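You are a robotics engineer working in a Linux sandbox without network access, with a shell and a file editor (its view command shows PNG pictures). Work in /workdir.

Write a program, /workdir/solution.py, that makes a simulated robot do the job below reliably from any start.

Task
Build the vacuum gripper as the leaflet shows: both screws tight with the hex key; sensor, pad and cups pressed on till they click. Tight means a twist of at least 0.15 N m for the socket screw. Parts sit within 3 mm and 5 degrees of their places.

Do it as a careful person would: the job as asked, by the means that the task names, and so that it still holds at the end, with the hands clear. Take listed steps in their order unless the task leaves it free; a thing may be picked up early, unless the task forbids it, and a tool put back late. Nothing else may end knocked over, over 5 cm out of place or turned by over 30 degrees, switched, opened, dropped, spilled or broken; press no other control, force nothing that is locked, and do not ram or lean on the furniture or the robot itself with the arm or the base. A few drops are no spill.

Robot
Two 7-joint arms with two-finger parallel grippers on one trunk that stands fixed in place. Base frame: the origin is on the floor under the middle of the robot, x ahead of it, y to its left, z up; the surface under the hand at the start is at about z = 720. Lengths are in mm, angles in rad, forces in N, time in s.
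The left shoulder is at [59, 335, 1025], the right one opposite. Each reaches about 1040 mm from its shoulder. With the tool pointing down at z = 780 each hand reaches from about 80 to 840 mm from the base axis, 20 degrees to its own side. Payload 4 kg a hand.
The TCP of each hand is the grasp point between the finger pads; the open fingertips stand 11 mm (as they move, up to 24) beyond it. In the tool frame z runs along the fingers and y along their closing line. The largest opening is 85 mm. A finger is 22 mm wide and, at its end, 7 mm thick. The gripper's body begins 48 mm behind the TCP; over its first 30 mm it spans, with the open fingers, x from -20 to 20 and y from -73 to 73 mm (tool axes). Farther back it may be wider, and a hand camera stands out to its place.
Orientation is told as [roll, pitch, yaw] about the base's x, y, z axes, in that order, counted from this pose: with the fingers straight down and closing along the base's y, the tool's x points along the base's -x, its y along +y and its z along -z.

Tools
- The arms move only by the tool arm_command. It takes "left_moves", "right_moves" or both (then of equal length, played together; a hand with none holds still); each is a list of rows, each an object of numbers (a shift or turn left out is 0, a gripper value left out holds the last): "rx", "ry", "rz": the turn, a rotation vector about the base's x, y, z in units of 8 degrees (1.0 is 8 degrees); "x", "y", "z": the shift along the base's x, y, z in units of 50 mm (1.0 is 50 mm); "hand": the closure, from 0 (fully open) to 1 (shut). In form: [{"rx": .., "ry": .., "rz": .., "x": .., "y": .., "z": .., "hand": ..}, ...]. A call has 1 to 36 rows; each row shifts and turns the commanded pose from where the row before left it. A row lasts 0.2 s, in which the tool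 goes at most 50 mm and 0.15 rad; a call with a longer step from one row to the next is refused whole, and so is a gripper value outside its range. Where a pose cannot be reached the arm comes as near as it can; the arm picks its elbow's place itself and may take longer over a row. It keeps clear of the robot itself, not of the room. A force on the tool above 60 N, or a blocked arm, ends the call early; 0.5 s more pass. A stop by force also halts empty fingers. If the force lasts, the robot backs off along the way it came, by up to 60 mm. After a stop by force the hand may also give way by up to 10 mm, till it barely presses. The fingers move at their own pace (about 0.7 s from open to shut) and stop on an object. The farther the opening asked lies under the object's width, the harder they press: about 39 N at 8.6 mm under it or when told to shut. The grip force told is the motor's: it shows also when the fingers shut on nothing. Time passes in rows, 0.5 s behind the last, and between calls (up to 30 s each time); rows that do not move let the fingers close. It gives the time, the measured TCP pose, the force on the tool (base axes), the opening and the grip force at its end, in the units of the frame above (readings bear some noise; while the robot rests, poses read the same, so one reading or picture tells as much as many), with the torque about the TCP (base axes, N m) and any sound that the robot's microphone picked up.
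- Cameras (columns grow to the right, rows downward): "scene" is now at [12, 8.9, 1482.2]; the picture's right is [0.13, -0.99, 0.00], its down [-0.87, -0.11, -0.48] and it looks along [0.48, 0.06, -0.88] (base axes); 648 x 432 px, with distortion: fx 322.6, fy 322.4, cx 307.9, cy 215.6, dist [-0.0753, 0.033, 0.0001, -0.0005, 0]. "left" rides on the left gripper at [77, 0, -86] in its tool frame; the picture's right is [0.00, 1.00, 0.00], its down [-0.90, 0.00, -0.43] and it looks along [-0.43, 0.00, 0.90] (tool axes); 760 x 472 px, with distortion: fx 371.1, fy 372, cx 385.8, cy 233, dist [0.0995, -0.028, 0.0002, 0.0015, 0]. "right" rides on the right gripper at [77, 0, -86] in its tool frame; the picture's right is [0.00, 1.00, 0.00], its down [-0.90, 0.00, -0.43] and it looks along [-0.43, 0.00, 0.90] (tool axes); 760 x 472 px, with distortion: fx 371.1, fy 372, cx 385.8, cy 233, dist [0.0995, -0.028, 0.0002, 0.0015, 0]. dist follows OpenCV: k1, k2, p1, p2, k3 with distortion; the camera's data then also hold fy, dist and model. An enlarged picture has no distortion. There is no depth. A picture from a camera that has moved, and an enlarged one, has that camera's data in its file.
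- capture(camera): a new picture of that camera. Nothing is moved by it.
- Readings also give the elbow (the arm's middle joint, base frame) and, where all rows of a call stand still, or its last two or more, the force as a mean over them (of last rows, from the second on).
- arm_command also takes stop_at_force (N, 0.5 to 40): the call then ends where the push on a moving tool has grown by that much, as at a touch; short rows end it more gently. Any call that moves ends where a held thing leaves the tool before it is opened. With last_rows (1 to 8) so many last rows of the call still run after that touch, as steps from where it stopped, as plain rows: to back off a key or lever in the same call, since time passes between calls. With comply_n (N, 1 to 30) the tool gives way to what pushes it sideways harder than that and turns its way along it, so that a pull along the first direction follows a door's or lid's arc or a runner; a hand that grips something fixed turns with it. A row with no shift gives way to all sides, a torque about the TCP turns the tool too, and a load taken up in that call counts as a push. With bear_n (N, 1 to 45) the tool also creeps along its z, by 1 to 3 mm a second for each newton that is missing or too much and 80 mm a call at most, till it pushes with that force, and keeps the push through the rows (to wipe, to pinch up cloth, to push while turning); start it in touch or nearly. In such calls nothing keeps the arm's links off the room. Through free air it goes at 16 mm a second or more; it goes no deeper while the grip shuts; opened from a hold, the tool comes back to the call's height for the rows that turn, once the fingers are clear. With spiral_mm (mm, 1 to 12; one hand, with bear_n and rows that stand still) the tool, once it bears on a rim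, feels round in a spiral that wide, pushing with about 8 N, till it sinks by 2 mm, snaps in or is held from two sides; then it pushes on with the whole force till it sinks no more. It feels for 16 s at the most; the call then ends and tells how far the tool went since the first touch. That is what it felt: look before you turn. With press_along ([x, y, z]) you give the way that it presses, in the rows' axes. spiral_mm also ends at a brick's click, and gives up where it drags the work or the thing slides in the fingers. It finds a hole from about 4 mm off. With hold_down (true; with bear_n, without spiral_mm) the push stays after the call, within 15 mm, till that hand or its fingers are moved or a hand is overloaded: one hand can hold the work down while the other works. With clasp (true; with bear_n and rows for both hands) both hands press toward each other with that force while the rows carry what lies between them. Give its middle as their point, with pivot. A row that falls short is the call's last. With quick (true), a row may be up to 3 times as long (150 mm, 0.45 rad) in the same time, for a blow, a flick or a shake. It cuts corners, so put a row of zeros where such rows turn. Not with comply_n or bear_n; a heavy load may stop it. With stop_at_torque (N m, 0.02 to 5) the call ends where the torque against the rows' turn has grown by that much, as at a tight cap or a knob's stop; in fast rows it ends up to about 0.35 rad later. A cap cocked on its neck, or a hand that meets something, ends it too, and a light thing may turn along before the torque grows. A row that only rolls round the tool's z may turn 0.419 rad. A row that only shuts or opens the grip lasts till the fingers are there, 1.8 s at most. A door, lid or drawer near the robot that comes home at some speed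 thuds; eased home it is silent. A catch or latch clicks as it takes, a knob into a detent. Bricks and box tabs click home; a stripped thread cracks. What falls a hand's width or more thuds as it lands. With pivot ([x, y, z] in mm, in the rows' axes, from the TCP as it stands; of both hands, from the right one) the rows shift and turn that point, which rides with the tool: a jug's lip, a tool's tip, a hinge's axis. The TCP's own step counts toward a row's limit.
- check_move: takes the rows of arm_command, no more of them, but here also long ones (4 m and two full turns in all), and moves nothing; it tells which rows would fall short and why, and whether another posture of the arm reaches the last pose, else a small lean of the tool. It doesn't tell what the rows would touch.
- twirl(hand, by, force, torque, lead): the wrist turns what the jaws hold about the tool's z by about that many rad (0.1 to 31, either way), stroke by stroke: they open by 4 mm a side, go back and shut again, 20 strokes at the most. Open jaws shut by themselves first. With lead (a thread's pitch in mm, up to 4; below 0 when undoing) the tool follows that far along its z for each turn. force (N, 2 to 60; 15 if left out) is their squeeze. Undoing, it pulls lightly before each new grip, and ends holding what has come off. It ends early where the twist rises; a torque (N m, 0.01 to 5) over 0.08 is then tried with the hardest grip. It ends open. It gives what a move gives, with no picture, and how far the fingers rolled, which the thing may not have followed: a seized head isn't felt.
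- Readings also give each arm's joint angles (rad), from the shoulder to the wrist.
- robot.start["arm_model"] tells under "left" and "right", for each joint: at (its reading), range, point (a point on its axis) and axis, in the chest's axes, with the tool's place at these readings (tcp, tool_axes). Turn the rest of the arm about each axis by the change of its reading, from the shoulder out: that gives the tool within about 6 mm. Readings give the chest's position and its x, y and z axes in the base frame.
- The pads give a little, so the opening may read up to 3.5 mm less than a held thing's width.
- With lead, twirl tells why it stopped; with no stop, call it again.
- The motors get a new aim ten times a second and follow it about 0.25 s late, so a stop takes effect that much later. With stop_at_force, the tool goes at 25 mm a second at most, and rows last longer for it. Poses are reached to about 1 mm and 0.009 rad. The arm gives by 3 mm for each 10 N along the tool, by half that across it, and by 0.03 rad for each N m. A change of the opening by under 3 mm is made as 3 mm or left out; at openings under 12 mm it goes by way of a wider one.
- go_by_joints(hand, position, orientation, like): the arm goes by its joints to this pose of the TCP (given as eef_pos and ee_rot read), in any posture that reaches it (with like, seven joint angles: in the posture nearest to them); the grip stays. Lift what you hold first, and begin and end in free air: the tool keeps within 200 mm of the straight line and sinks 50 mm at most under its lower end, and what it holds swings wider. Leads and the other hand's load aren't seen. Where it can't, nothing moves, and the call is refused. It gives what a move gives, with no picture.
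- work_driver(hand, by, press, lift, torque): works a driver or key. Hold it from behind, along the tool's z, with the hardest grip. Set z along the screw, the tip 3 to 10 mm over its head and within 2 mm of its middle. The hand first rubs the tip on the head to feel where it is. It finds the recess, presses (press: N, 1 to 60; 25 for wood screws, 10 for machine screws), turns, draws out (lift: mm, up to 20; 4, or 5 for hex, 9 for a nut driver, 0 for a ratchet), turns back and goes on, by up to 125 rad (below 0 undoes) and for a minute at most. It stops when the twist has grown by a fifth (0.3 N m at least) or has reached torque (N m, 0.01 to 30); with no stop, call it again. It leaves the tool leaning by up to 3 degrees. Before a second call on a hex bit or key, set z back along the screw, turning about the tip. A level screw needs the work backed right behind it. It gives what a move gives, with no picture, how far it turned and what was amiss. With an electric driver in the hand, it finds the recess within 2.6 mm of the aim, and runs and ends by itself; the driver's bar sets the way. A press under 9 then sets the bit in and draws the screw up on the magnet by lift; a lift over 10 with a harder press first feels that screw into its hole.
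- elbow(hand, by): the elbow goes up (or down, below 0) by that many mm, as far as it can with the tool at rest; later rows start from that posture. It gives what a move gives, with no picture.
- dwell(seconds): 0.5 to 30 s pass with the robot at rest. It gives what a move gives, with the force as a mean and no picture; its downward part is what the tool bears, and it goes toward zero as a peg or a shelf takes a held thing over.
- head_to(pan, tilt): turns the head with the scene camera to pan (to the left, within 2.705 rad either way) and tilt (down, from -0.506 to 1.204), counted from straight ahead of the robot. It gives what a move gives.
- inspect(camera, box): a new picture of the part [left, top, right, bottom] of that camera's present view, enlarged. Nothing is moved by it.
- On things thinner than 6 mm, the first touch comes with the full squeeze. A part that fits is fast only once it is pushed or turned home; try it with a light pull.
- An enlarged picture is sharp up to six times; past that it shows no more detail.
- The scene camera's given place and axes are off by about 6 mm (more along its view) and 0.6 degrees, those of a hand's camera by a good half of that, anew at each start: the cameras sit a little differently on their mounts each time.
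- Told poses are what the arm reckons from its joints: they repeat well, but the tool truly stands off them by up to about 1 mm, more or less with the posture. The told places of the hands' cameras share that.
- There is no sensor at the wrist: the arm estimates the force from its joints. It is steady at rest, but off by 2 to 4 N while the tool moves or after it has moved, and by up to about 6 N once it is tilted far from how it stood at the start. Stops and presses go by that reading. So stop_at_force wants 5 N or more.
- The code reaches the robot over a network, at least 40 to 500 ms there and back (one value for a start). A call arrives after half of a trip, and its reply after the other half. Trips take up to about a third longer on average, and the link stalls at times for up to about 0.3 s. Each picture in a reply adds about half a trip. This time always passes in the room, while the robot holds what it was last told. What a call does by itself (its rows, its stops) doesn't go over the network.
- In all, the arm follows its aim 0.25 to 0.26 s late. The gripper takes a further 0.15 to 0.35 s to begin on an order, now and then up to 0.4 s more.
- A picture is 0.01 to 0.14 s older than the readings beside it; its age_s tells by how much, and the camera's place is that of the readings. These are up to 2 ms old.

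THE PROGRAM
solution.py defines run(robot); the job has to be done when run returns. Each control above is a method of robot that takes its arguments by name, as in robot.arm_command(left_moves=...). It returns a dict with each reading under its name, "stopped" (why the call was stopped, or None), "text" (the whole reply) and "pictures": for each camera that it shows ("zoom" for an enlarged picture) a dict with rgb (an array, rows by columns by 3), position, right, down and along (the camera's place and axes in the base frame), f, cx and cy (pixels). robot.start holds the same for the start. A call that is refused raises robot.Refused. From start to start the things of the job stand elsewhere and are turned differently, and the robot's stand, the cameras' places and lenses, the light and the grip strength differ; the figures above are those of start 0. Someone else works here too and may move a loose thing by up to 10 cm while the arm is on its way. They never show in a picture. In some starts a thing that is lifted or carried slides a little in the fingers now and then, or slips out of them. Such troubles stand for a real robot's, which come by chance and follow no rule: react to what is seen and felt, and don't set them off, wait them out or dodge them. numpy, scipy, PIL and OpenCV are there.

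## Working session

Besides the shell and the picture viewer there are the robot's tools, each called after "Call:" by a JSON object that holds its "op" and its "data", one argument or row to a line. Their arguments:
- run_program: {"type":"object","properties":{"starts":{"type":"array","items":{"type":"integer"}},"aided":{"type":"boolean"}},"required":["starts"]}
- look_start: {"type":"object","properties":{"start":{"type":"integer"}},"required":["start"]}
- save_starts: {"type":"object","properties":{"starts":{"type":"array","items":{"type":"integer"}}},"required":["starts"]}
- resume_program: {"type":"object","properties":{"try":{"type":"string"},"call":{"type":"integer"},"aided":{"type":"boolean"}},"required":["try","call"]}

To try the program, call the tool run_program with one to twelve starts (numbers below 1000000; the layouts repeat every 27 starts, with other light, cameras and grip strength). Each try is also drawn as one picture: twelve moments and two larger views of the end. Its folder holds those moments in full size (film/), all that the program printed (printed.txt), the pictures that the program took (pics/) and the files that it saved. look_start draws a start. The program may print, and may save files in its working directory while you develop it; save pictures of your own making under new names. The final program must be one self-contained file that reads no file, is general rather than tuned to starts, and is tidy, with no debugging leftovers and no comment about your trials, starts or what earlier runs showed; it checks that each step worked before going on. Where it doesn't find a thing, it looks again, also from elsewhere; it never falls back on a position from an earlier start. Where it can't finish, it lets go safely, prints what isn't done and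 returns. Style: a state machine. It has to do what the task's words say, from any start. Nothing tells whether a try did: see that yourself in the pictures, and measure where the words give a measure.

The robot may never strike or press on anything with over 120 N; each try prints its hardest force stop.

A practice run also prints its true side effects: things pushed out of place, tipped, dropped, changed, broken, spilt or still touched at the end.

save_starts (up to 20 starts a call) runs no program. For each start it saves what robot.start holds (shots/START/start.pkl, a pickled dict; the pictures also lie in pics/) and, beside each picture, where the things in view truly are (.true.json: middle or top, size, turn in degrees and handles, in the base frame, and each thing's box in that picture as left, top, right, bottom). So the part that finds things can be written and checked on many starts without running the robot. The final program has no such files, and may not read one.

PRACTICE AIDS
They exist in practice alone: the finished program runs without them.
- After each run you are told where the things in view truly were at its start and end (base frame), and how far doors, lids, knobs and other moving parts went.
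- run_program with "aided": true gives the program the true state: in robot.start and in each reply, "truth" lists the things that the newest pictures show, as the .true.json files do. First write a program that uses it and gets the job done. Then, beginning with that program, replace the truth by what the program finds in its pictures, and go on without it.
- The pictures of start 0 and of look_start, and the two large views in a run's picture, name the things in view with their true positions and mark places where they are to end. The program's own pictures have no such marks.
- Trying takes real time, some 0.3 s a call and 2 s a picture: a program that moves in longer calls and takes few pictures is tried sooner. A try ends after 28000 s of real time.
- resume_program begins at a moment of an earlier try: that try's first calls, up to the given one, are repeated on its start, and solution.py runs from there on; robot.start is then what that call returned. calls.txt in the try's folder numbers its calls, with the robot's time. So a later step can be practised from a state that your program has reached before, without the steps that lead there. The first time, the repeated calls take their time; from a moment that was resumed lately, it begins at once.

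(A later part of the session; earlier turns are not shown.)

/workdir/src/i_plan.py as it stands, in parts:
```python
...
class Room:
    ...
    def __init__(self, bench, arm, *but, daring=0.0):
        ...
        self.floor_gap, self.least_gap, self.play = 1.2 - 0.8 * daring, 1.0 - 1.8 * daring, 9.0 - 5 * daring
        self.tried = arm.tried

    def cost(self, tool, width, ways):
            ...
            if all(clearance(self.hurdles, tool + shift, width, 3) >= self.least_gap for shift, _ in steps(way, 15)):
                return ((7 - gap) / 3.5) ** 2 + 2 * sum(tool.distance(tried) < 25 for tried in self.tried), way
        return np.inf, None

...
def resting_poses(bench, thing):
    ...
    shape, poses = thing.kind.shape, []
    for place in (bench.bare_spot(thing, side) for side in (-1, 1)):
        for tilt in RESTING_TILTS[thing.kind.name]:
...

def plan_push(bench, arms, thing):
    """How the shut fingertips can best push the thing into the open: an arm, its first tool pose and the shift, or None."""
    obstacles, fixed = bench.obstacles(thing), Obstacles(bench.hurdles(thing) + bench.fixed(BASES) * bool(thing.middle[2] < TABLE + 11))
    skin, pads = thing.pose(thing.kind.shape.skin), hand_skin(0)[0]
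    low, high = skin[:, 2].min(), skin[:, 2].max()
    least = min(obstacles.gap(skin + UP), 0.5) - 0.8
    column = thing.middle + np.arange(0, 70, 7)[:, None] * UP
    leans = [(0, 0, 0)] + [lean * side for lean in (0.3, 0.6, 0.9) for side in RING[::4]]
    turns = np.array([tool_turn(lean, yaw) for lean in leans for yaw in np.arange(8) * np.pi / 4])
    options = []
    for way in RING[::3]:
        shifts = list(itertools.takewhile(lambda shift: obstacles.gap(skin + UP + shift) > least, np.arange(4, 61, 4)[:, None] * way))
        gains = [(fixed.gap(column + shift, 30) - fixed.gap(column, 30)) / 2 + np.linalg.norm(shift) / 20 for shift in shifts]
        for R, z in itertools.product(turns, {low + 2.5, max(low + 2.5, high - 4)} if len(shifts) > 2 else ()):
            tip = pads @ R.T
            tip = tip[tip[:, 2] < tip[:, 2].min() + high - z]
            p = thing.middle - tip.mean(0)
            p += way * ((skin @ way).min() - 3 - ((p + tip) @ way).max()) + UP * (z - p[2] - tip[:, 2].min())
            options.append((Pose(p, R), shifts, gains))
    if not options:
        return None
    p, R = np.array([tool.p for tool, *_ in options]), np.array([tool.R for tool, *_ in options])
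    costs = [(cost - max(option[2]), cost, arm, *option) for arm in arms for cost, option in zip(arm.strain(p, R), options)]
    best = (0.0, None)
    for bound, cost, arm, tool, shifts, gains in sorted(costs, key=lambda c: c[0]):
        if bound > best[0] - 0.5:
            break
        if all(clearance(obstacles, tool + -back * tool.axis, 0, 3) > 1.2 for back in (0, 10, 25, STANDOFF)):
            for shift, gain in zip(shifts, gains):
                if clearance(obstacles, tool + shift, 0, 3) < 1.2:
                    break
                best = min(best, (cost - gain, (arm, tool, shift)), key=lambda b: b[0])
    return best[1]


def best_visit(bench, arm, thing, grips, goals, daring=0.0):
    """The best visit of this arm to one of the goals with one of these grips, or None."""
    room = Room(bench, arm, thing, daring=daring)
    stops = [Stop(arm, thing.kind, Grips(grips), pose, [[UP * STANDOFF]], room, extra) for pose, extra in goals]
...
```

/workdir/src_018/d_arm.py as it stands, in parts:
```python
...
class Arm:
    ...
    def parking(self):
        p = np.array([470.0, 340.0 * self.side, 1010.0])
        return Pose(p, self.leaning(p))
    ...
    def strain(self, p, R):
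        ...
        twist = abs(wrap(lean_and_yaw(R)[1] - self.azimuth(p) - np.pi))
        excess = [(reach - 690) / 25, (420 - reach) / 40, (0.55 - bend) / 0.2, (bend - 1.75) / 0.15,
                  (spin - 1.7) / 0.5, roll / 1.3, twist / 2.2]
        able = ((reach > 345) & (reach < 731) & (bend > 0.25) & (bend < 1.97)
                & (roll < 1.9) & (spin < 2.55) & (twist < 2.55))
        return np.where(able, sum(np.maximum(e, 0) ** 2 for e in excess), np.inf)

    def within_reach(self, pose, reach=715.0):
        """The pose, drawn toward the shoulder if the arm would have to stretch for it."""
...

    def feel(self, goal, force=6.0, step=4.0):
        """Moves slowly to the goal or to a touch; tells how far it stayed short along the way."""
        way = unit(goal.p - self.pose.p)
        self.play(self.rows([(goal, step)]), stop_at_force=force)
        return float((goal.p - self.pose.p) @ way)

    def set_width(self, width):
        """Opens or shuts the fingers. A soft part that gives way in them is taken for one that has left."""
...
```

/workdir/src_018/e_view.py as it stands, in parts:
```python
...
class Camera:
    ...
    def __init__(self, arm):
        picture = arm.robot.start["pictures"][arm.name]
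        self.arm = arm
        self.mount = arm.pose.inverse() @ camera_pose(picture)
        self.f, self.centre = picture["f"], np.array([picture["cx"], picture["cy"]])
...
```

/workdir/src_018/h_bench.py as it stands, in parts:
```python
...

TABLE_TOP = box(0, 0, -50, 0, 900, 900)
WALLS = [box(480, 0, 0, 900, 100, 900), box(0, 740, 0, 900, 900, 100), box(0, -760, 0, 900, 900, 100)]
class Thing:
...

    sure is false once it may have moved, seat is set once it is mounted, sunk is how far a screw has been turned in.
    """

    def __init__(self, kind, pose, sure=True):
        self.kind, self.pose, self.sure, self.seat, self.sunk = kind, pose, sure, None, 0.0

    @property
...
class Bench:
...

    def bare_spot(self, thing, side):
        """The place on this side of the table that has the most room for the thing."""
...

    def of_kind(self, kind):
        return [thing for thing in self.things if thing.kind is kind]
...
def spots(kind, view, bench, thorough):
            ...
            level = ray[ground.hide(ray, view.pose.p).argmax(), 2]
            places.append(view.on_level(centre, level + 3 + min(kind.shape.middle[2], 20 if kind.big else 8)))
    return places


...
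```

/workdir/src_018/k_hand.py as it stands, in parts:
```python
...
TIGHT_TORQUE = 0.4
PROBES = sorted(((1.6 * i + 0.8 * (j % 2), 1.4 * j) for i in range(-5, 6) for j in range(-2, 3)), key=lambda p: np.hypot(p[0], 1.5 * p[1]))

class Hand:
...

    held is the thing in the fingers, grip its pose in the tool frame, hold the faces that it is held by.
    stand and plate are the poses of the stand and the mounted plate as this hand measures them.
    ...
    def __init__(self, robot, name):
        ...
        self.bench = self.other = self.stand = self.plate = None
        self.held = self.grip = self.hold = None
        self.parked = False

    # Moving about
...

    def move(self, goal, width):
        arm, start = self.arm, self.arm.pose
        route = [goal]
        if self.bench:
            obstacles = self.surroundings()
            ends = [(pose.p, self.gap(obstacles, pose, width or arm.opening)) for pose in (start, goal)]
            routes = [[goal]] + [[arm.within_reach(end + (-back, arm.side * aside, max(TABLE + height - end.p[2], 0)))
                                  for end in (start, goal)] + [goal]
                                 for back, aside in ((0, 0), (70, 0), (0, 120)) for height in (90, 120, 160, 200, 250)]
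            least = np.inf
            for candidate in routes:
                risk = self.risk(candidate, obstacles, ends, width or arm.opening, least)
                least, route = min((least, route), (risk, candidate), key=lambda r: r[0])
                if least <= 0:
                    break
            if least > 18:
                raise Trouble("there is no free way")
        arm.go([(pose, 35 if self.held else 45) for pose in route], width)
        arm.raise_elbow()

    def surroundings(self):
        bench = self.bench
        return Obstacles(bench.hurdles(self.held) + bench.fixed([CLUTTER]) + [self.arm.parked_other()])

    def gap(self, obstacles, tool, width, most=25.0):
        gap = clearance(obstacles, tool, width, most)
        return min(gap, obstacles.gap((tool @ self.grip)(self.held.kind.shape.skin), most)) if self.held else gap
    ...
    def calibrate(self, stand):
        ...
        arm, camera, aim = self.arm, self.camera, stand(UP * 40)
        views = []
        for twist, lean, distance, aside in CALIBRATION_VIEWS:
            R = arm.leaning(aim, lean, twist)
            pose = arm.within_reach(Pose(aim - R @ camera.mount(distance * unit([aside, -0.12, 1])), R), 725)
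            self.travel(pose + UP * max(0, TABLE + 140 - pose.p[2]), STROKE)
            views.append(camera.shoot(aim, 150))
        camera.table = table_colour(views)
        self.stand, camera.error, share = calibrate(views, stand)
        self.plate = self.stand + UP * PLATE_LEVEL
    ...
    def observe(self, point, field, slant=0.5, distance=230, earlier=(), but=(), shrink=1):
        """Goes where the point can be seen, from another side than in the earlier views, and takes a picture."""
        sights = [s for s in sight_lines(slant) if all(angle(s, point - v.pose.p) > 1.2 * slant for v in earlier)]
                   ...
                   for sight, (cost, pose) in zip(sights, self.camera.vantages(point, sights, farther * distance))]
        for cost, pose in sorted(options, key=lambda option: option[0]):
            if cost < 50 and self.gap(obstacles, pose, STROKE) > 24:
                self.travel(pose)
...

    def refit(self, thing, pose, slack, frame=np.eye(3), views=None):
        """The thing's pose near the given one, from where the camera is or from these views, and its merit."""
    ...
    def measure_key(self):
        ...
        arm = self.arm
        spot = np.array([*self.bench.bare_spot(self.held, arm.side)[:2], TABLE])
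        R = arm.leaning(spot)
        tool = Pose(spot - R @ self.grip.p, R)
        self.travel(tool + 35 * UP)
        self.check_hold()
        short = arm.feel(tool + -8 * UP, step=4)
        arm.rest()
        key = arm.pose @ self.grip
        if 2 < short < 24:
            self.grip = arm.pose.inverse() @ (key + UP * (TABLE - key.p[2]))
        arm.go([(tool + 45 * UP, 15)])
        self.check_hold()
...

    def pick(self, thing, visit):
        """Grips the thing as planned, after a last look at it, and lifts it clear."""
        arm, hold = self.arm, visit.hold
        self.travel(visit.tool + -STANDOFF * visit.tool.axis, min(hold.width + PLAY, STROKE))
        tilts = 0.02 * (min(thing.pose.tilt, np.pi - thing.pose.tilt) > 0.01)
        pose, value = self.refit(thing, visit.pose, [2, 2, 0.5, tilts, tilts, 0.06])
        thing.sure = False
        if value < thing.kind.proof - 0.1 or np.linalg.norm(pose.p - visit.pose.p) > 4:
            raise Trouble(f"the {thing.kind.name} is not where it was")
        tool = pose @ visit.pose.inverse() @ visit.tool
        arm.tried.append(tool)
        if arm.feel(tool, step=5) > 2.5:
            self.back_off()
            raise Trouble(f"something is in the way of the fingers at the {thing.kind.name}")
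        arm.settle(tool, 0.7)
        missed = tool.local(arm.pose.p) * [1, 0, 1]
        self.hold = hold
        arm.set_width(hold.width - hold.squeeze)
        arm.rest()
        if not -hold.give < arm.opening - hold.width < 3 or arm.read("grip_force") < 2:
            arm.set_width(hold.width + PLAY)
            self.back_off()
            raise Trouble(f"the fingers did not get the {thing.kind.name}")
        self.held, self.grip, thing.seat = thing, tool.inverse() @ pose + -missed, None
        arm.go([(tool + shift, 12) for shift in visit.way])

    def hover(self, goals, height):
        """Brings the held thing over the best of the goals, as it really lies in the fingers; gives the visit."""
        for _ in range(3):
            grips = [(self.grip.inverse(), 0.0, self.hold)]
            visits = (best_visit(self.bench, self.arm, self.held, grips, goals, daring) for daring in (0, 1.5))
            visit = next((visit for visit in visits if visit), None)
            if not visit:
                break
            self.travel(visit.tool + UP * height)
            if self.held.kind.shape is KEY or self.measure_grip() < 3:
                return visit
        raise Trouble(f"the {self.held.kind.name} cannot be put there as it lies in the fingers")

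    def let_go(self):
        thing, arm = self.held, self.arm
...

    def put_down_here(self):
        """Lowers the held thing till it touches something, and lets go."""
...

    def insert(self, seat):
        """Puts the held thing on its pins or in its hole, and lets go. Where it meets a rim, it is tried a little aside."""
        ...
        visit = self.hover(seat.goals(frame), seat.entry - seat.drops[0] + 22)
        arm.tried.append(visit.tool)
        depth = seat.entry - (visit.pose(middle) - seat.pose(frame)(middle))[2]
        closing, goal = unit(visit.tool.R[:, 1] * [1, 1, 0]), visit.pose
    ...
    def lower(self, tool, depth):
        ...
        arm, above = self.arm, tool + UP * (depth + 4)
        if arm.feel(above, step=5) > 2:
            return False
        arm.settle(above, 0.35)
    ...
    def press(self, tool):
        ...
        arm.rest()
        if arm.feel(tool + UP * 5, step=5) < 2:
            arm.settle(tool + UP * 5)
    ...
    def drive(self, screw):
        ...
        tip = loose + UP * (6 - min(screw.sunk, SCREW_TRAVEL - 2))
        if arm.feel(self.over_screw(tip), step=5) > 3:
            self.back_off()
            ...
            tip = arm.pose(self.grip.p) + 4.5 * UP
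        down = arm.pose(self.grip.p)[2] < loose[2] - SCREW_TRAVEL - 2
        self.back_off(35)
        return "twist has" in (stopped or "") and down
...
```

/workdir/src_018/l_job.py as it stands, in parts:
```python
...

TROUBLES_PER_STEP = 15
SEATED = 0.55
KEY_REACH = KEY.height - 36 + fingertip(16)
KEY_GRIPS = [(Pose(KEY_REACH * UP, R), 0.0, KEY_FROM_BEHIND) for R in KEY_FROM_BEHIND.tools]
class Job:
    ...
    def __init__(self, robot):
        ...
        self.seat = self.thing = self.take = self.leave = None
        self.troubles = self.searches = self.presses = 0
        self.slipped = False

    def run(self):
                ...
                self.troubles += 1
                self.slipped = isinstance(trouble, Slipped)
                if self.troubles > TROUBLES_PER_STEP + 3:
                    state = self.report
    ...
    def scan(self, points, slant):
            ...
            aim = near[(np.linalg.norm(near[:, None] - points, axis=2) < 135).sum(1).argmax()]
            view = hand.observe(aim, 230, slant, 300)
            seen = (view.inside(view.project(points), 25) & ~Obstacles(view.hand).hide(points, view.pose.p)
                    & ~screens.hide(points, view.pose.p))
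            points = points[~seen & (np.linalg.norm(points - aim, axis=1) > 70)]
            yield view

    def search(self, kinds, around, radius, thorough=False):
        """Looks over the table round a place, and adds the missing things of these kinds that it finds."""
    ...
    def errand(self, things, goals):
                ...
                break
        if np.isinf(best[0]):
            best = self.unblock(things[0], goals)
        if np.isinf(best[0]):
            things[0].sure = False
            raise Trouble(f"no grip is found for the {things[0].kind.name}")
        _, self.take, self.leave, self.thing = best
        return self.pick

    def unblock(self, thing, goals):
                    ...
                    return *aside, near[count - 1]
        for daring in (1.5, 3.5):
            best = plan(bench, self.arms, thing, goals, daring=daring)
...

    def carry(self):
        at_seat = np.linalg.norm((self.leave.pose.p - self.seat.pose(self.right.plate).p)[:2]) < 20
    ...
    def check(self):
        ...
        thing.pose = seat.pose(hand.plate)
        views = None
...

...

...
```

```bash
cd /workdir && python3 - <<'EOF'
from sub import *
# arm
sub('d_arm.py','''        excess = [(reach - 690) / 25, (420 - reach) / 40, (0.55 - bend) / 0.2, (bend - 1.75) / 0.15,
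                  (spin - 1.7) / 0.5, roll / 1.3, twist / 2.2]
        able = ((reach > 345) & (reach < 731) & (bend > 0.25) & (bend < 1.97)
''','''        ahead = span[..., 0]
        excess = [(reach - 690) / 25, (420 - reach) / 40, (0.55 - bend) / 0.2, (bend - 1.75) / 0.15,
                  (spin - 1.7) / 0.5, roll / 1.3, twist / 2.2, (180 - ahead) / 50]
        able = ((reach > 345) & (reach < 731) & (bend > 0.25) & (bend < 1.97) & (ahead > 110)
''')
sub('d_arm.py','340.0 * self.side, 1010.0','340.0 * self.side, 1100.0')
sub('d_arm.py','''    def set_width(self''','''    def approach(self, goal):
        """Moves slowly to the goal; tells if it got there. The force reading is noisy, so one stop is no proof of a touch."""
        return any(self.feel(goal) < 2.5 for _ in range(2))

    def set_width(self''')
sub('d_arm.py','def feel(self, goal, force=6.0, step=4.0):','def feel(self, goal, step=5.0):')
sub('d_arm.py','stop_at_force=force','stop_at_force=6.0')
# bench
cut('h_bench.py','    def bare_spot','    def of_kind','''    def bare_spot(self, thing, side, room):
        """A place on this side of the table, not far from its middle, that has so much room if any has."""
        hurdles = Obstacles(self.hurdles(thing) + self.fixed(BASES))
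        places = self.stand([(x, side * y, 6) for x in range(-290, -140, 20) for y in range(20, 330, 20)])
        return max(places, key=lambda place: hurdles.gap(place[None], room) - 0.1 * np.linalg.norm(place[:2] - (480, 90 * side)))

''')
sub('h_bench.py','''            places.append(view.on_level(centre, level + 3 + min(kind.shape.middle[2], 20 if kind.big else 8)))
    return places
''','''            places.append(view.on_level(centre, level + 3 + min(kind.shape.middle[2], 20 if kind.big else 8)))
    return [place for place in places if bench.stand.local(place)[0] > TABLE_EDGE]
''')
sub('h_bench.py','TABLE_TOP = box','TABLE_EDGE = -395.0\nTABLE_TOP = box')
sub('h_bench.py','''    sure is false once it may have moved, seat is set once it is mounted, sunk is how far a screw has been turned in.
''','''    sure is false once it may have moved, seat is set once it is mounted, sunk is how far a screw has been turned in,
    misses is how often the fingers have failed to get it where it lies.
''')
sub('h_bench.py','''        self.kind, self.pose, self.sure, self.seat, self.sunk = kind, pose, sure, None, 0.0
''','''        self.kind, self.pose, self.sure = kind, pose, sure
        self.seat, self.sunk, self.misses = None, 0.0, 0
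''')
sub('i_plan.py','bench.bare_spot(thing, side) for','bench.bare_spot(thing, side, shape.radius + 70) for')
cut('i_plan.py','def plan_push','def best_visit','''def plan_push(bench, arms, thing):
    """How the shut fingertips can best push the thing into the open: an arm, its first tool pose and the shift, or None."""
    obstacles = bench.obstacles(thing)
    hurdles = Obstacles(bench.hurdles(thing) + bench.fixed(BASES) * bool(bench.floor_under(thing.middle) == TABLE))
    skin, column = thing.pose(thing.kind.shape.skin), thing.middle + np.arange(0, 70, 7)[:, None] * UP
    least = min(obstacles.gap(skin + UP), 0.5) - 0.8
    options = []
    for way in RING[::3]:
        shifts = list(itertools.takewhile(lambda shift: obstacles.gap(skin + UP + shift) > least, np.arange(4, 61, 4)[:, None] * way))
        gains = [(hurdles.gap(column + shift, 30) - hurdles.gap(column, 30)) / 2 + shift @ way / 20 for shift in shifts]
        for tool in pushing_poses(skin, way) if len(shifts) > 2 else ():
            for arm in arms:
                cost = arm.strain(tool.p, tool.R) + arm.reluctance(tool)
                options.append((cost - max(gains), cost, arm, tool, shifts, gains))
    best = (1.5, None)
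    for bound, cost, arm, tool, shifts, gains in sorted(options, key=lambda option: option[0]):
        if bound > best[0] - 0.5:
            break
        if all(clearance(obstacles, tool + -back * tool.axis, 0, 3) > 1.2 for back in (0, 10, 25, STANDOFF)):
            free = list(itertools.takewhile(lambda shift: clearance(obstacles, tool + shift, 0, 3) > 1.2, shifts))
            for shift, gain in zip(free[2:], gains[2:]):
                best = min(best, (cost - gain, (arm, tool, shift)), key=lambda b: b[0])
    return best[1]


def pushing_poses(skin, way):
    """Tool poses that have the shut fingertips just behind these points, for a push along the way."""
    low, high = skin[:, 2].min(), skin[:, 2].max()
    leans = [np.zeros(3)] + [lean * side for lean in (0.3, 0.6, 0.9) for side in RING[::4]]
    for lean, yaw, z in itertools.product(leans, np.arange(8) * np.pi / 4, (low + 2.5, max(low + 4, high - 4))):
        R = tool_turn(lean, yaw)
        tips = hand_skin(0)[0] @ R.T
        tips = tips[tips[:, 2] < tips[:, 2].min() + high - z]
        p = skin.mean(0) - tips.mean(0)
        yield Pose(p + way * ((skin @ way).min() - 3 - ((p + tips) @ way).max()) + UP * (z - p[2] - tips[:, 2].min()), R)


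''')
sub('i_plan.py','''        self.tried = arm.tried
''','''        self.arm = arm
''')
sub('i_plan.py','2 * sum(tool.distance(tried) < 25 for tried in self.tried), way','self.arm.reluctance(tool), way')
sub('d_arm.py','''    def within_reach(self''','''    def reluctance(self, tool):
        """The cost of trying a tool pose that is much like those tried before."""
        return 2.0 * sum(tool.distance(tried) < 25 for tried in self.tried)

    def within_reach(self''')
# hand
sub('k_hand.py','''PROBES = sorted''','''HEIGHTS = [[(0, 0, height)] * 2 for height in (90, 120, 160, 200, 250)]
DETOURS = np.random.default_rng(0).uniform((-120, -150, 70), (40, 150, 250), (40, 2, 3))
PROBES = sorted''')
cut('k_hand.py','    def move(self','    def surroundings','''    def move(self, goal, width):
        arm, route = self.arm, [goal]
        if self.bench:
            obstacles, least = self.surroundings(), np.inf
            ends = [(pose.p, self.gap(obstacles, pose, width or arm.opening)) for pose in (arm.pose, goal)]
            for candidate in self.routes(goal):
                risk = self.risk(candidate, obstacles, ends, width or arm.opening, least)
                least, route = min((least, route), (risk, candidate), key=lambda r: r[0])
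                if least <= 0:
                    break
            if least > 18:
                raise Trouble("there is no free way")
        arm.go([(pose, 35 if self.held else 45) for pose in route], width)
        arm.raise_elbow()

    def routes(self, goal):
        """Routes to the goal: the straight one, then ever higher ones, then detours."""
        arm = self.arm
        yield [goal]
        for shifts in [*HEIGHTS, *DETOURS]:
            corners = [arm.within_reach(end + (x, y, max(TABLE + height - end.p[2], 0)))
                       for end, (x, y, height) in zip((arm.pose, goal), shifts)]
            if not shifts[0][0] or all(np.isfinite(arm.strain(pose.p, pose.R)) for pose in corners):
                yield [*corners, goal]

''')
cut('k_hand.py','''        for cost, pose in sorted(options, key=lambda option: option[0]):
            if cost < 50''','    def refit','''        free = (pose for cost, pose in sorted(options, key=lambda option: option[0])
                if cost < 50 and self.gap(obstacles, pose, STROKE) > 24)
        for pose in itertools.islice(free, 3):
            with contextlib.suppress(Trouble):
                self.travel(pose)
                return self.camera.shoot(point, field, shrink)
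        return None

    def locate(self, kind, place, *but):
        """The pose of a thing of this kind near the place, from two or three sides; None if there is none."""
        views = []
        while len(views) < 3:
            view = self.observe(place, kind.field, earlier=views[-1:], but=but, shrink=kind.shrink)
            views += [view] if view else []
            if views and (len(views) > 1 or not view):
                pose, value = recognise(kind, views, place, self.bench, *but)
                if not view or len(views) == 3 or abs(value - kind.proof) > 0.15:
                    return pose if value > kind.proof else None
            elif not view:
                return None

''')
sub('k_hand.py','''        """Goes where the point can be seen, from another side than in the earlier views, and takes a picture."""''',
'''        """Takes a picture of the point, from another side than the earlier views; None if there is no place for that."""''')
cut('k_hand.py','        views = []\n        while len(views) < 3','    def refit','''        views, pose, value = [], None, 0.0
        for look in range(3):
            view = self.observe(place, kind.field, earlier=views[-1:], but=but, shrink=kind.shrink)
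            views += [view] if view else []
            if look and views:
                pose, value = recognise(kind, views, place, self.bench, *but)
                if not view or abs(value - kind.proof) > 0.15:
                    break
        return pose if value > kind.proof else None

''')
sub('k_hand.py','self.bench.bare_spot(self.held, arm.side)[:2]','self.bench.bare_spot(self.held, arm.side, 30)[:2]')
sub('k_hand.py','''        self.travel(tool + 35 * UP)
        self.check_hold()
        short = arm.feel(tool + -8 * UP, step=4)
''','''        self.travel(tool + 40 * UP)
        self.check_hold()
        short = arm.feel(tool + -8 * UP, step=4)
        if short > 14:
            short = arm.feel(tool + -8 * UP, step=4)
''')
sub('k_hand.py','if 2 < short < 24:','if short > 2:')
sub('k_hand.py','arm.go([(tool + 45 * UP, 15)])','arm.go([(arm.pose + 45 * UP, 15)])')
cut('k_hand.py','    def pick(self','    def insert(self','''    def pick(self, thing, visit):
        """Grips the thing as planned, after a last look at it, and lifts it clear."""
        arm, hold = self.arm, visit.hold
        arm.tried.append(visit.tool)
        thing.misses += 1
        self.travel(visit.tool + -STANDOFF * visit.tool.axis, min(visit.opening, STROKE))
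        tilts = 0.02 * (min(thing.pose.tilt, np.pi - thing.pose.tilt) > 0.01)
        pose, value = self.refit(thing, visit.pose, [2, 2, 0.5, tilts, tilts, 0.06])
        thing.sure = False
        if value < thing.kind.proof - 0.1 or np.linalg.norm(pose.p - visit.pose.p) > 4:
            raise Trouble(f"the {thing.kind.name} is not seen where it was")
        tool = pose @ visit.pose.inverse() @ visit.tool
        if not arm.approach(tool):
            self.back_off()
            raise Trouble(f"something is in the way of the fingers at the {thing.kind.name}")
        arm.settle(tool, 0.7)
        missed = tool.local(arm.pose.p) * [1, 0, 1]
        arm.set_width(hold.width - hold.squeeze)
        arm.rest()
        if not -hold.give < arm.opening - hold.width < 3 or arm.read("grip_force") < 2:
            arm.set_width(visit.opening)
            self.back_off()
            raise Trouble(f"the fingers did not get the {thing.kind.name}")
        self.held, self.grip, self.visit = thing, tool.inverse() @ pose + -missed, visit
        thing.seat, thing.misses = None, 0
        arm.go([(tool + shift, 12) for shift in visit.way])

    def push(self, thing, tool, shift):
        """Pushes the thing along with the shut fingertips, from this tool pose on."""
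        arm, clear = self.arm, tool + -STANDOFF * tool.axis
        arm.tried.append(tool)
        self.travel(clear, 0.0)
        thing.sure, thing.misses = False, 0
        if arm.approach(tool):
            arm.approach(tool + shift)
            thing.pose += arm.pose.p - tool.p
            arm.feel(tool)
        arm.go([(clear, 15)])

    def hover(self, goals, height):
        """Brings the held thing over the best of the goals, as it really lies in the fingers; gives the visit."""
        for _ in range(3):
            grips = [(self.grip.inverse(), 0.0, self.hold)]
            visits = (best_visit(self.bench, self.arm, self.held, grips, goals, daring) for daring in DARINGS)
            visit = next((visit for visit in visits if visit), None)
            if not visit:
                break
            self.visit = visit
            self.arm.tried.append(visit.tool)
            self.travel(visit.tool + UP * height)
            if self.held.kind.shape is KEY or self.measure_grip() < 3:
                return visit
        raise Trouble(f"the {self.held.kind.name} cannot be put there as it lies in the fingers")

    def let_go(self):
        thing, arm = self.held, self.arm
        thing.pose, thing.sure = arm.pose @ self.grip, False
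        arm.set_width(self.visit.opening)
        self.held = None
        self.back_off()

    def lay_down(self, poses):
        """Lays the held thing on the table, in the best of these poses."""
        visit = self.hover([(pose, 0.0) for pose in poses], 35)
        tool = visit.pose @ self.grip.inverse()
        if self.arm.feel(tool) > 8:
            self.arm.feel(tool)
        self.let_go()

    def put_down_here(self):
        """Lowers the held thing till it touches something, and lets go."""
        self.arm.approach(self.arm.pose + UP * (TABLE - self.arm.pose.p[2]))
        self.let_go()

''')
sub('k_hand.py','''        arm.tried.append(visit.tool)
        depth =''','''        depth =''')
sub('k_hand.py','''        if arm.feel(above, step=5) > 2:
''','''        if not arm.approach(above):
''')
sub('k_hand.py','arm.feel(tool + UP * 5, step=5) < 2','arm.approach(tool + UP * 5)')
sub('k_hand.py','if arm.feel(self.over_screw(tip), step=5) > 3:','if not arm.approach(self.over_screw(tip)):')
sub('k_hand.py','''        down = arm.pose(self.grip.p)[2] < loose[2] - SCREW_TRAVEL - 2
''','''        down = screw.sunk > SCREW_TRAVEL - 1 or arm.pose(self.grip.p)[2] < loose[2] - SCREW_TRAVEL - 2
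''')
sub('k_hand.py','''    held is the thing in the fingers, grip its pose in the tool frame, hold the faces that it is held by.''','''    held is the thing in the fingers, grip its pose in the tool frame, visit the last one made with it.''')
sub('k_hand.py','''        self.held = self.grip = self.hold = None
        self.parked = False
''','''        self.held = self.grip = self.visit = None
        self.parked = False

    @property
    def hold(self):
        return self.visit.hold
''')
# job
sub('l_job.py','''            view = hand.observe(aim, 230, slant, 300)
            seen = (view.inside(view.project(points), 25) & ~Obstacles(view.hand).hide(points, view.pose.p)
                    & ~screens.hide(points, view.pose.p))
            points = points[~seen & (np.linalg.norm(points - aim, axis=1) > 70)]
            yield view
''','''            view = hand.observe(aim, 230, slant, 300)
            points = points[np.linalg.norm(points - aim, axis=1) > 70]
            if view:
                hidden = Obstacles(view.hand).hide(points, view.pose.p) | screens.hide(points, view.pose.p)
                points = points[hidden | ~view.inside(view.project(points), 25)]
                yield view
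''')
sub('l_job.py','''        if np.isinf(best[0]):
            things[0].sure = False
            raise Trouble(f"no grip is found for the {things[0].kind.name}")
        _, self.take, self.leave, self.thing = best
        return self.pick
''','''        _, self.take, self.leave, self.thing = best
        return self.pick if self.take and self.thing.misses % 5 < 4 else self.push
''')
sub('l_job.py','for daring in (1.5, 3.5):','for daring in DARINGS[1:]:')
sub('l_job.py','''    def carry(self):''','''    def push(self):
        """Pushes a thing that the fingers cannot get into the open."""
        self.thing.sure = False
        self.thing.misses += 1
        found = plan_push(self.bench, self.arms, self.thing)
        if not found:
            raise Trouble(f"the {self.thing.kind.name} cannot be got at")
        arm, tool, shift = found
        next(hand for hand in self.hands if hand.arm is arm).push(self.thing, tool, shift)
        return self.choose

    def carry(self):''')
sub('l_job.py','''        bench = self.bench
        unsure =''','''        bench = self.bench
        self.rounds += 1
        if self.rounds > ROUNDS_PER_STEP:
            return self.finish
        unsure =''')
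sub('l_job.py','TROUBLES_PER_STEP = 15\n','TROUBLES_PER_STEP = 15\nROUNDS_PER_STEP = 70\n')
sub('l_job.py','''        self.troubles = self.searches = self.presses = 0
        self.slipped = False
''','''        self.troubles = self.rounds = self.searches = self.presses = 0
        self.slipped = self.stuck = False
''')
sub('l_job.py','''        self.troubles = self.searches = self.presses = 0
        for arm''','''        self.troubles = self.rounds = self.searches = self.presses = 0
        for arm''')
sub('l_job.py','''                self.slipped = isinstance(trouble, Slipped)
''','''                self.slipped = isinstance(trouble, Slipped)
''')
sub('l_job.py','self.slipped = self.stuck = False','self.slipped = False')
cut('l_job.py','''        views = None
        for look in range(3):''','''        raise Trouble(f"the {seat.name} does not sit''','''        views = []
        for look in range(3):
            if look:
                view = hand.observe(thing.middle, thing.kind.field, earlier=views, but=[thing], shrink=thing.kind.shrink)
                views = [view] if view else []
            if self.sits_right(hand, views):
                return self.fasten
''')
cut('l_job.py','''            thing.pose, hand.held = hand.arm.pose @ hand.grip, None''','''    def report''','''            hand.let_go()
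            seat = next(seat for seat in (self.seat, KEY_SEAT, *SEATS) if seat.kind is thing.kind).pose(hand.plate)
            at_seat = np.linalg.norm((thing.pose.p - seat.p)[:2]) < 20
            thing.pose = seat if at_seat else thing.pose + UP * (TABLE + 12 - thing.middle[2])
        elif hand.hold is KEY_FROM_BEHIND:
            return self.return_key
        elif self.troubles % 4 and self.slipped:
            return self.carry
        else:
            hand.put_aside()
        return self.choose

    def finish(self):
        for hand in self.hands:
            if hand.held:
                hand.put_aside()
        for hand in self.hands:
            hand.park()
        return self.report

''')
cut('k_hand.py','    def put_down_here','    def insert(self','''    def put_aside(self):
        """Lays the held thing on a free spot or, failing that, lowers it where it is till it touches something."""
        for _ in range(3):
            try:
                return self.lay_down(resting_poses(self.bench, self.held))
            except Trouble:
                if not self.held or not self.still_holds():
                    raise
        self.arm.approach(self.arm.pose + UP * (TABLE - self.arm.pose.p[2]))
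        return self.let_go()

''')
EOF
grep -n "step=5\|PLAY" src/*.py; cat mock.py | head -60
```

```text
src/d_arm.py:167:    def feel(self, goal, step=5.0):
"""Ideal kinematic robot with blind vision, to exercise code paths."""
from rv import *
import sys,os,random
from scipy.spatial.transform import Rotation
run,n,seed=sys.argv[1],int(sys.argv[2]),int(sys.argv[3]); random.seed(seed); pf=float(sys.argv[4])
class Fake:
    class Refused(Exception): pass
    def rep(s,**k): return dict(s.r,stopped=k.get('stopped'),text=k.get('text',''),turned=12.)
    def arm_command(s,stop_at_force=None,**k):
        for h in ('left','right'):
            rows=k.get(h+'_moves',[])
            if stop_at_force and random.random()<pf: rows=rows[:len(rows)//2]
            for row in rows:
                s.r[h+'_eef_pos']=list(np.array(s.r[h+'_eef_pos'])+50*np.array([row.get(a,0) for a in 'xyz']))
                s.r[h+'_ee_rot']=list((Rotation.from_rotvec(np.radians(8)*np.array([row.get(a,0) for a in ('rx','ry','rz')]))*Rotation.from_euler('xyz',s.r[h+'_ee_rot'])).as_euler('xyz'))
                if 'hand' in row:
                    H=getattr(job,h); w=85*(1-row['hand']); s.r[h+'_opening']=H.hold.width-1 if H.hold and abs(w-(H.hold.width-H.hold.squeeze))<.1 and w<s.r[h+'_opening'] and random.random()>pf/2 else w; s.r[h+'_grip_force']=30
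                if getattr(job,h).held and random.random()<pf/60: s.r[h+'_opening']=0; return s.rep(stopped='the held thing left the tool')
        return s.rep(text='heard: snap' if s.r['left_opening']*s.r['right_opening']==0 and random.random()>pf*3 else '')
    def dwell(s,**k): return s.rep()
    def elbow(s,**k): return s.rep()
    def work_driver(s,**k):
        x=random.random()
        if x<pf: return s.rep(stopped='no recess')
        if x<0.6: return s.rep()
        s.r['right_eef_pos']=[*s.r['right_eef_pos'][:2],873]; return s.rep(stopped='the twist has grown')
    def inspect(s,camera,box):
        h=getattr(job,camera); c=h.arm.pose@h.camera.mount; z=760/(box[2]-box[0])
        return dict(text='',pictures=dict(zoom=dict(rgb=np.random.randint(90,100,(472,760,3)),position=c.p,right=c.R[:,0],down=c.R[:,1],along=c.R[:,2],f=371*z,cx=(386-box[0])*z,cy=(233-box[1])*z)))
F=Fake(); dev.S.rb=dev.Robot.__new__(dev.Robot); dev.S.rb._r=F; dev.S.rb.Refused=F.Refused
job=job_at(run,n); F.r=dict(job.left.arm.reply); F.r.update({k:v for k,v in job.right.arm.reply.items() if k.startswith('right')})
os.makedirs('/tmp/mock',exist_ok=True); os.chdir('/tmp/mock'); dev.S.log=open('log.txt','w'); dev.S.job=job
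refit=P.Hand.refit
def rf(h,thing,pose,*a,**k):
    refit(h,thing,pose,*a,**k); return pose,0.9 if random.random()>pf else 0.1
P.Hand.refit=rf
def rec(kind,views,place,bench,*but,quick=False): return (but[0].pose,0.9) if but else (None,0)
P.recognise=rec
P.Arm.raise_elbow=lambda a:None
dev.install(); job.find_bench=job.choose; job.run()
```

```bash
cd /workdir && ls && wc -l src/*.py && cat dev.py && cat wrapper.py && cat prog.py
```

```text
KEEP
__pycache__
cal.pkl
cal0.pkl
dat.py
dev.py
exp_body.py
exp_cup.py
exp_rel.py
gather.py
last.sh
layout_rough.pkl
leaf.pkl
lg
lib0.py
m1.py
m2.py
m3.py
meas.py
mkb.py
mock.py
mont.py
pics
prog.py
ref.pkl
runs
rv.py
shots
solution.py
src
src_016
src_018
start0
sub.py
t1.py
t10.py
t11.py
t12.py
t13.py
t14.pkl
t14.py
t15.py
t16.py
t17.py
t18.py
t19.py
t2.py
t20.py
t21.py
t22.py
t23.py
t24.py
t25.py
t26.py
t27.py
t3.py
t4.py
t5.py
t6.py
t7.py
t8.py
t9.py
things.pkl
v
wrapper.py
   168 src/a_geometry.py
    59 src/b_hand.py
   133 src/c_shapes.py
   189 src/d_arm.py
   116 src/e_view.py
   148 src/f_fit.py
   137 src/g_kinds.py
   155 src/h_bench.py
   327 src/i_plan.py
    51 src/j_seats.py
   411 src/k_hand.py
   353 src/l_job.py
  2247 total
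"""Dev harness: tracing, pictures, checkpoints."""
import os,sys,time,pickle,glob,traceback,io
import prog as P
import numpy as np, cv2
cv2.setNumThreads(1)
np.set_printoptions(precision=1,suppress=True,linewidth=200)
NAMES={'suction cup':'cup','guide collar':'collar','cell sensor':'sensor','flange gasket':'gasket','lifting pad':'pad','socket screw':'screw','stem spring':'spring','gripper plate':'plate'}
class S: n=0; t=0.; depth=0; log=None; truth=None; job=None; rb=None; stop=None
def log(*a):
    S.log.write(f'{S.n:4d} {S.t:6.1f} '+'  '*S.depth+' '.join(fmt(x) for x in a)+'\n'); S.log.flush()
def fmt(x):
    if isinstance(x,str): return x
    if isinstance(x,P.Pose):
        return f'<{x.p[0]:.1f} {x.p[1]:.1f} {x.p[2]:.1f} t{np.degrees(x.tilt):.0f}@{np.degrees(np.arctan2(x.axis[1],x.axis[0])):.0f} y{np.degrees(x.yaw):.0f}>'
    if isinstance(x,P.Thing): return x.kind.name+str(x.middle)
    if isinstance(x,(P.Kind,P.Seat,P.Arm)): return x.name
    if isinstance(x,P.Hand): return x.arm.name[0].upper()
    if isinstance(x,P.Visit): return f'({x.arm.name} at {fmt(x.pose)} tool {fmt(x.tool)} w{x.hold.width} way{len(x.way)})'
    if isinstance(x,(float,np.floating)): return f'{x:.2f}'
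    if isinstance(x,np.ndarray): return str(x) if x.size<8 else f'arr{len(x)}'
    if isinstance(x,(list,tuple)): return '['+' '.join(fmt(y) for y in x)+']' if len(x)<5 else f'list{len(x)}'
    if isinstance(x,P.View): return f'v{getattr(x,"n","")}'
    if isinstance(x,(P.Job,P.Bench)): return ''
    if callable(x): return x.__name__
    return str(x)[:40]
def trace(owner,name,enter=True,after=None):
    f=getattr(owner,name)
    def g(*a,**k):
        head=name+' '+' '.join(fmt(x) for x in a)+''.join(f' {n}={fmt(v)}' for n,v in k.items())
        if enter: log(head)
        S.depth+=1; t0=time.process_time()
        try: r=f(*a,**k)
        except BaseException as e:
            S.depth-=1; log('!!',name,type(e).__name__,str(e)); raise
        S.depth-=1
        x=after(r,*a,**k) if after else ''
        if not enter: log(head,'->',r,x or '',f'cpu{time.process_time()-t0:.1f}' if time.process_time()-t0>1 else '')
        elif r is not None or x: log('=',name,r,x or '')
        return r
    g.__name__=name; setattr(owner,name,g)
def image(view,up=1): return cv2.resize(np.clip(255*(np.maximum(view.tone[...,::-1]**2-4,0)/330)**0.7,0,255).astype(np.uint8),None,fx=up,fy=up,interpolation=cv2.INTER_CUBIC)
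def overlay(tag,views,shape,pose,text=''):
    ims=[]
    for v in views[:3]:
        up=760/v.size[0]; im=image(v,up)
        if pose is not None:
            for u in P.Shot(v,pose.p,shape.radius).edges(shape,pose)[1]:
                u=(u+0.5)*up-0.5; cv2.circle(im,(int(u[0]*16),int(u[1]*16)),16,(0,255,255),-1,cv2.LINE_AA,4)
        ims.append(im)
    im=np.hstack(ims); cv2.putText(im,f'{S.n} {tag} {text}',(5,28),0,0.9,(0,255,0),2)
    cv2.imwrite(f'o{S.n:04d}_{tag}.jpg',im,[1,80])
def near_truth(kind,middle):
    T=[t for t in S.truth or [] if NAMES.get(t['name'])==kind.name]
    if not T: return ''
    t=min(T,key=lambda t:np.linalg.norm(middle-t['centre'])); return f"err{middle-t['centre']} tilt{t['tilt']}"
class Robot:
    def __init__(s,robot): s._r=robot; s.start=robot.start; s.Refused=robot.Refused
    def __getattr__(s,name):
        f=getattr(s._r,name)
        def g(**k):
            S.n+=1
            r=f(**k); S.t=r.get('time_s',S.t)
            if r.get('truth'): S.truth=r['truth']
            extra=[l for l in r['text'].split('\n') if l.startswith(('heard','stopped','turned'))]
            if name=='inspect':
                S.last=r['pictures']['zoom']
                if os.path.exists('/workdir/KEEP'):
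                    p=dict(S.last); p.pop('rgb'); a=[h.arm for h in S.job.hands if h.arm.name==k['camera']]; p['tool']=[(x.pose.p,x.pose.R,x.opening) for x in a]; p['camera']=k['camera']; pickle.dump(p,open(f'p{S.n:04d}.pkl','wb'))
            elif name not in('arm_command','dwell') or extra or 'spiral_mm' in k:
                h=k.get('hand') or ('left' if 'left_moves' in k else 'right')
                log('   .',name,{a:b for a,b in k.items() if 'moves' not in a}.__repr__(),'|'.join(extra)[:230],np.array(r[h+'_eef_pos']),'F',np.array(r[h+'_wrist_force']))
                if name=='work_driver' or 'spiral_mm' in k: log('   .',[l for l in r['text'].split('\n') if not l.startswith(('left_','right_','chest','head','time'))].__repr__())
            return r
        return g
def constants():
    C={('kind',n):k for n,k in P.KINDS.items()}; C.update({('seat',i):s for i,s in enumerate(P.SEATS+[P.KEY_SEAT])})
    C.update({('hold',n,i):h for n,H in P.HOLDS.items() for i,h in enumerate(H)}); C[('robot',)]=S.rb; return C
def save(job,path):
    ids={id(v):k for k,v in constants().items() if v is not None}
    class Pk(pickle.Pickler):
        def persistent_id(s,o): return ids.get(id(o))
    for h in job.hands: h.arm.reply={k:v for k,v in h.arm.reply.items() if k!='pictures'}
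    Pk(open(path,'wb')).dump((S.n,S.t,job))
def restore(path):
    C=constants()
    class U(pickle.Unpickler):
        def persistent_load(s,i): return C[i]
    return U(open(path,'rb')).load()
def upgrade(job):
    job.__dict__.setdefault('presses',0)
    for h in job.hands: h.arm.__dict__.setdefault('tried',[])
    for t in job.bench.things if job.bench else []: t.__dict__.setdefault('sunk',0.)
    return job
def install():
    J,H,A=P.Job,P.Hand,P.Arm
    choose=J.choose
    def chk(job):
        save(job,f'ck{S.n:04d}.pkl')
        if S.stop and S.stop(job): return None
        return choose(job)
    J.choose=chk
    for n in 'find_bench calibrate survey choose look_again pick lay_down insert check fasten fetch_key tighten inspect recover finish search make_sure unblock'.split():
        if hasattr(J,n): trace(J,n)
    trace(J,'sits_right',False); trace(J,'will_be_shut_in',False)
    for n in 'pick hover lay_down insert press drive'.split(): trace(H,n)
    trace(J,'return_key'); trace(H,'still_holds',False,lambda r,h:f'op{h.arm.opening} gf{h.arm.read("grip_force")}')
    trace(H,'measure_key',False,lambda r,h:fmt(h.grip))
    fit=P.fit
    def ft(shape,pose,shots,*a,**k):
        r=fit(shape,pose,shots,*a,**k)
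        if shape is P.KEY_TIP: log('tip',r[1],S.job.right.arm.pose.local(r[0].p)); overlay('tip',[shots[0].view],shape,r[0],f'{r[1]:.2f}')
        return r
    P.fit=ft
    trace(H,'lower',False)
    trace(H,'calibrate',False,lambda r,h,*a:fmt(h.stand)+str(h.camera.error))
    trace(H,'locate',False,lambda r,h,kind,*a:near_truth(kind,r(kind.shape.middle)) if r else '')
    trace(H,'measure_grip',False,lambda r,h:fmt(h.grip)+' '+fmt(h.held)+' op'+fmt(h.arm.opening)+' '+near_truth(h.held.kind,h.held.middle))
    trace(H,'measure_work',False,lambda r,h:fmt(h.plate))
    trace(H,'pressing_pose',False)
    trace(H,'let_go',False,lambda r,h:'')
    trace(A,'feel',False,lambda r,a,g,*x,**k:f'at{a.pose.p} F{a.force} op{a.opening}')
    trace(A,'settle',False,lambda r,a,g,*x,**k:f'off{a.pose.p-g.p}')
    trace(A,'set_width',False,lambda r,a,w:f'op{a.opening} gf{a.read("grip_force")} F{a.force}')
    trace(A,'go',False,lambda r,a,*x,**k:f'q{np.array(a.read("joint angles"))}')
    trace(P,'plan',False)
    shoot=P.Camera.shoot
    def sh(c,*a,**k):
        v=shoot(c,*a,**k); v.n=S.n; S.view=v; return v
    P.Camera.shoot=sh
    refit=H.refit
    def rf(h,thing,pose,slack,frame=np.eye(3),views=None,**k):
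        r=refit(h,thing,pose,slack,frame,views,**k); m=thing.kind.shape.middle
        log('refit',thing.kind,r[1],'moved',r[0](m)-pose(m),f'turned{np.degrees(P.Rotation.from_matrix(r[0].R@pose.R.T).magnitude()):.1f}',near_truth(thing.kind,r[0](m)))
        overlay(thing.kind.name,views or [S.view],thing.kind.shape,r[0],f'{r[1]:.2f}'); return r
    H.refit=rf
    rec=P.recognise
    def rc(kind,views,place,*a,**k):
        r=rec(kind,views,place,*a,**k)
        if not k.get('quick'):
            log('recognise',kind,views,place,'->',*r); overlay('find_'+kind.name,views,kind.shape,r[0],f'{r[1]:.2f}')
        return r
    P.recognise=rc
    trace(P,'sightings',False,lambda r,*a:''.join(f'\n{S.n} {S.t:.0f} seen {k.name}: '+' '.join(f'{v:.2f}{p[:2].round()}' for v,p in s) for k,s in r.items()))
    scan=J.scan
    def sc(*a,**k):
        ims=[]
        for v in scan(*a,**k):
            ims.append(cv2.resize(image(v),(380,236),interpolation=cv2.INTER_AREA)); yield v
        log('scan',len(ims),'views')
        ims+=[ims[0]*0]*(-len(ims)%4) if ims else []
        if ims: cv2.imwrite(f'o{S.n:04d}_scan.jpg',np.vstack([np.hstack(ims[i:i+4]) for i in range(0,len(ims),4)]),[1,85])
    J.scan=sc
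    def pr(*a):
        print(f'[{S.n} {S.t:.0f}s]',*a); log('PRINT',*a)
    P.print=pr
def run(robot,stop=None,resume=None):
    S.log=open('log.txt','w'); S.rb=Robot(robot); S.stop=stop; S.truth=robot.start.get('truth'); install(); t0=time.time()
    try:
        if robot.start['time_s']>0:
            for f in sorted(glob.glob('/workdir/runs/*/ck*.pkl'),reverse=True):
                try: n,t,job=restore(f)
                except Exception: continue
                if abs(t-robot.start['time_s'])<0.6 and all(np.linalg.norm(np.array(robot.start[h.arm.name+'_eef_pos'])-h.arm.pose.p)<3 for h in job.hands): break
            else: raise SystemExit('no checkpoint')
            S.n=n; log('resumed',f)
            for h in job.hands: h.arm.reply=robot.start
            upgrade(job)
            job.find_bench=job.choose
            if resume: resume(job)
        else: job=P.Job(S.rb)
        S.job=job; job.run()
    except Exception:
        log(traceback.format_exc()); print(traceback.format_exc()[-900:])
    print(f'calls {S.n} sim {S.t:.0f} real {time.time()-t0:.0f} cpu {time.process_time():.0f} MB {__import__("resource").getrusage(0).ru_maxrss//1024}')
import sys
sys.path.insert(0,'/workdir')
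import dev
def run(robot): dev.run(robot)
import os
os.environ['OMP_NUM_THREADS']='1'; os.environ['OPENBLAS_NUM_THREADS']='1'
import glob as _g
for _f in sorted(_g.glob('/workdir/src/*.py')): exec(compile(open(_f).read(),_f,'exec'))
```

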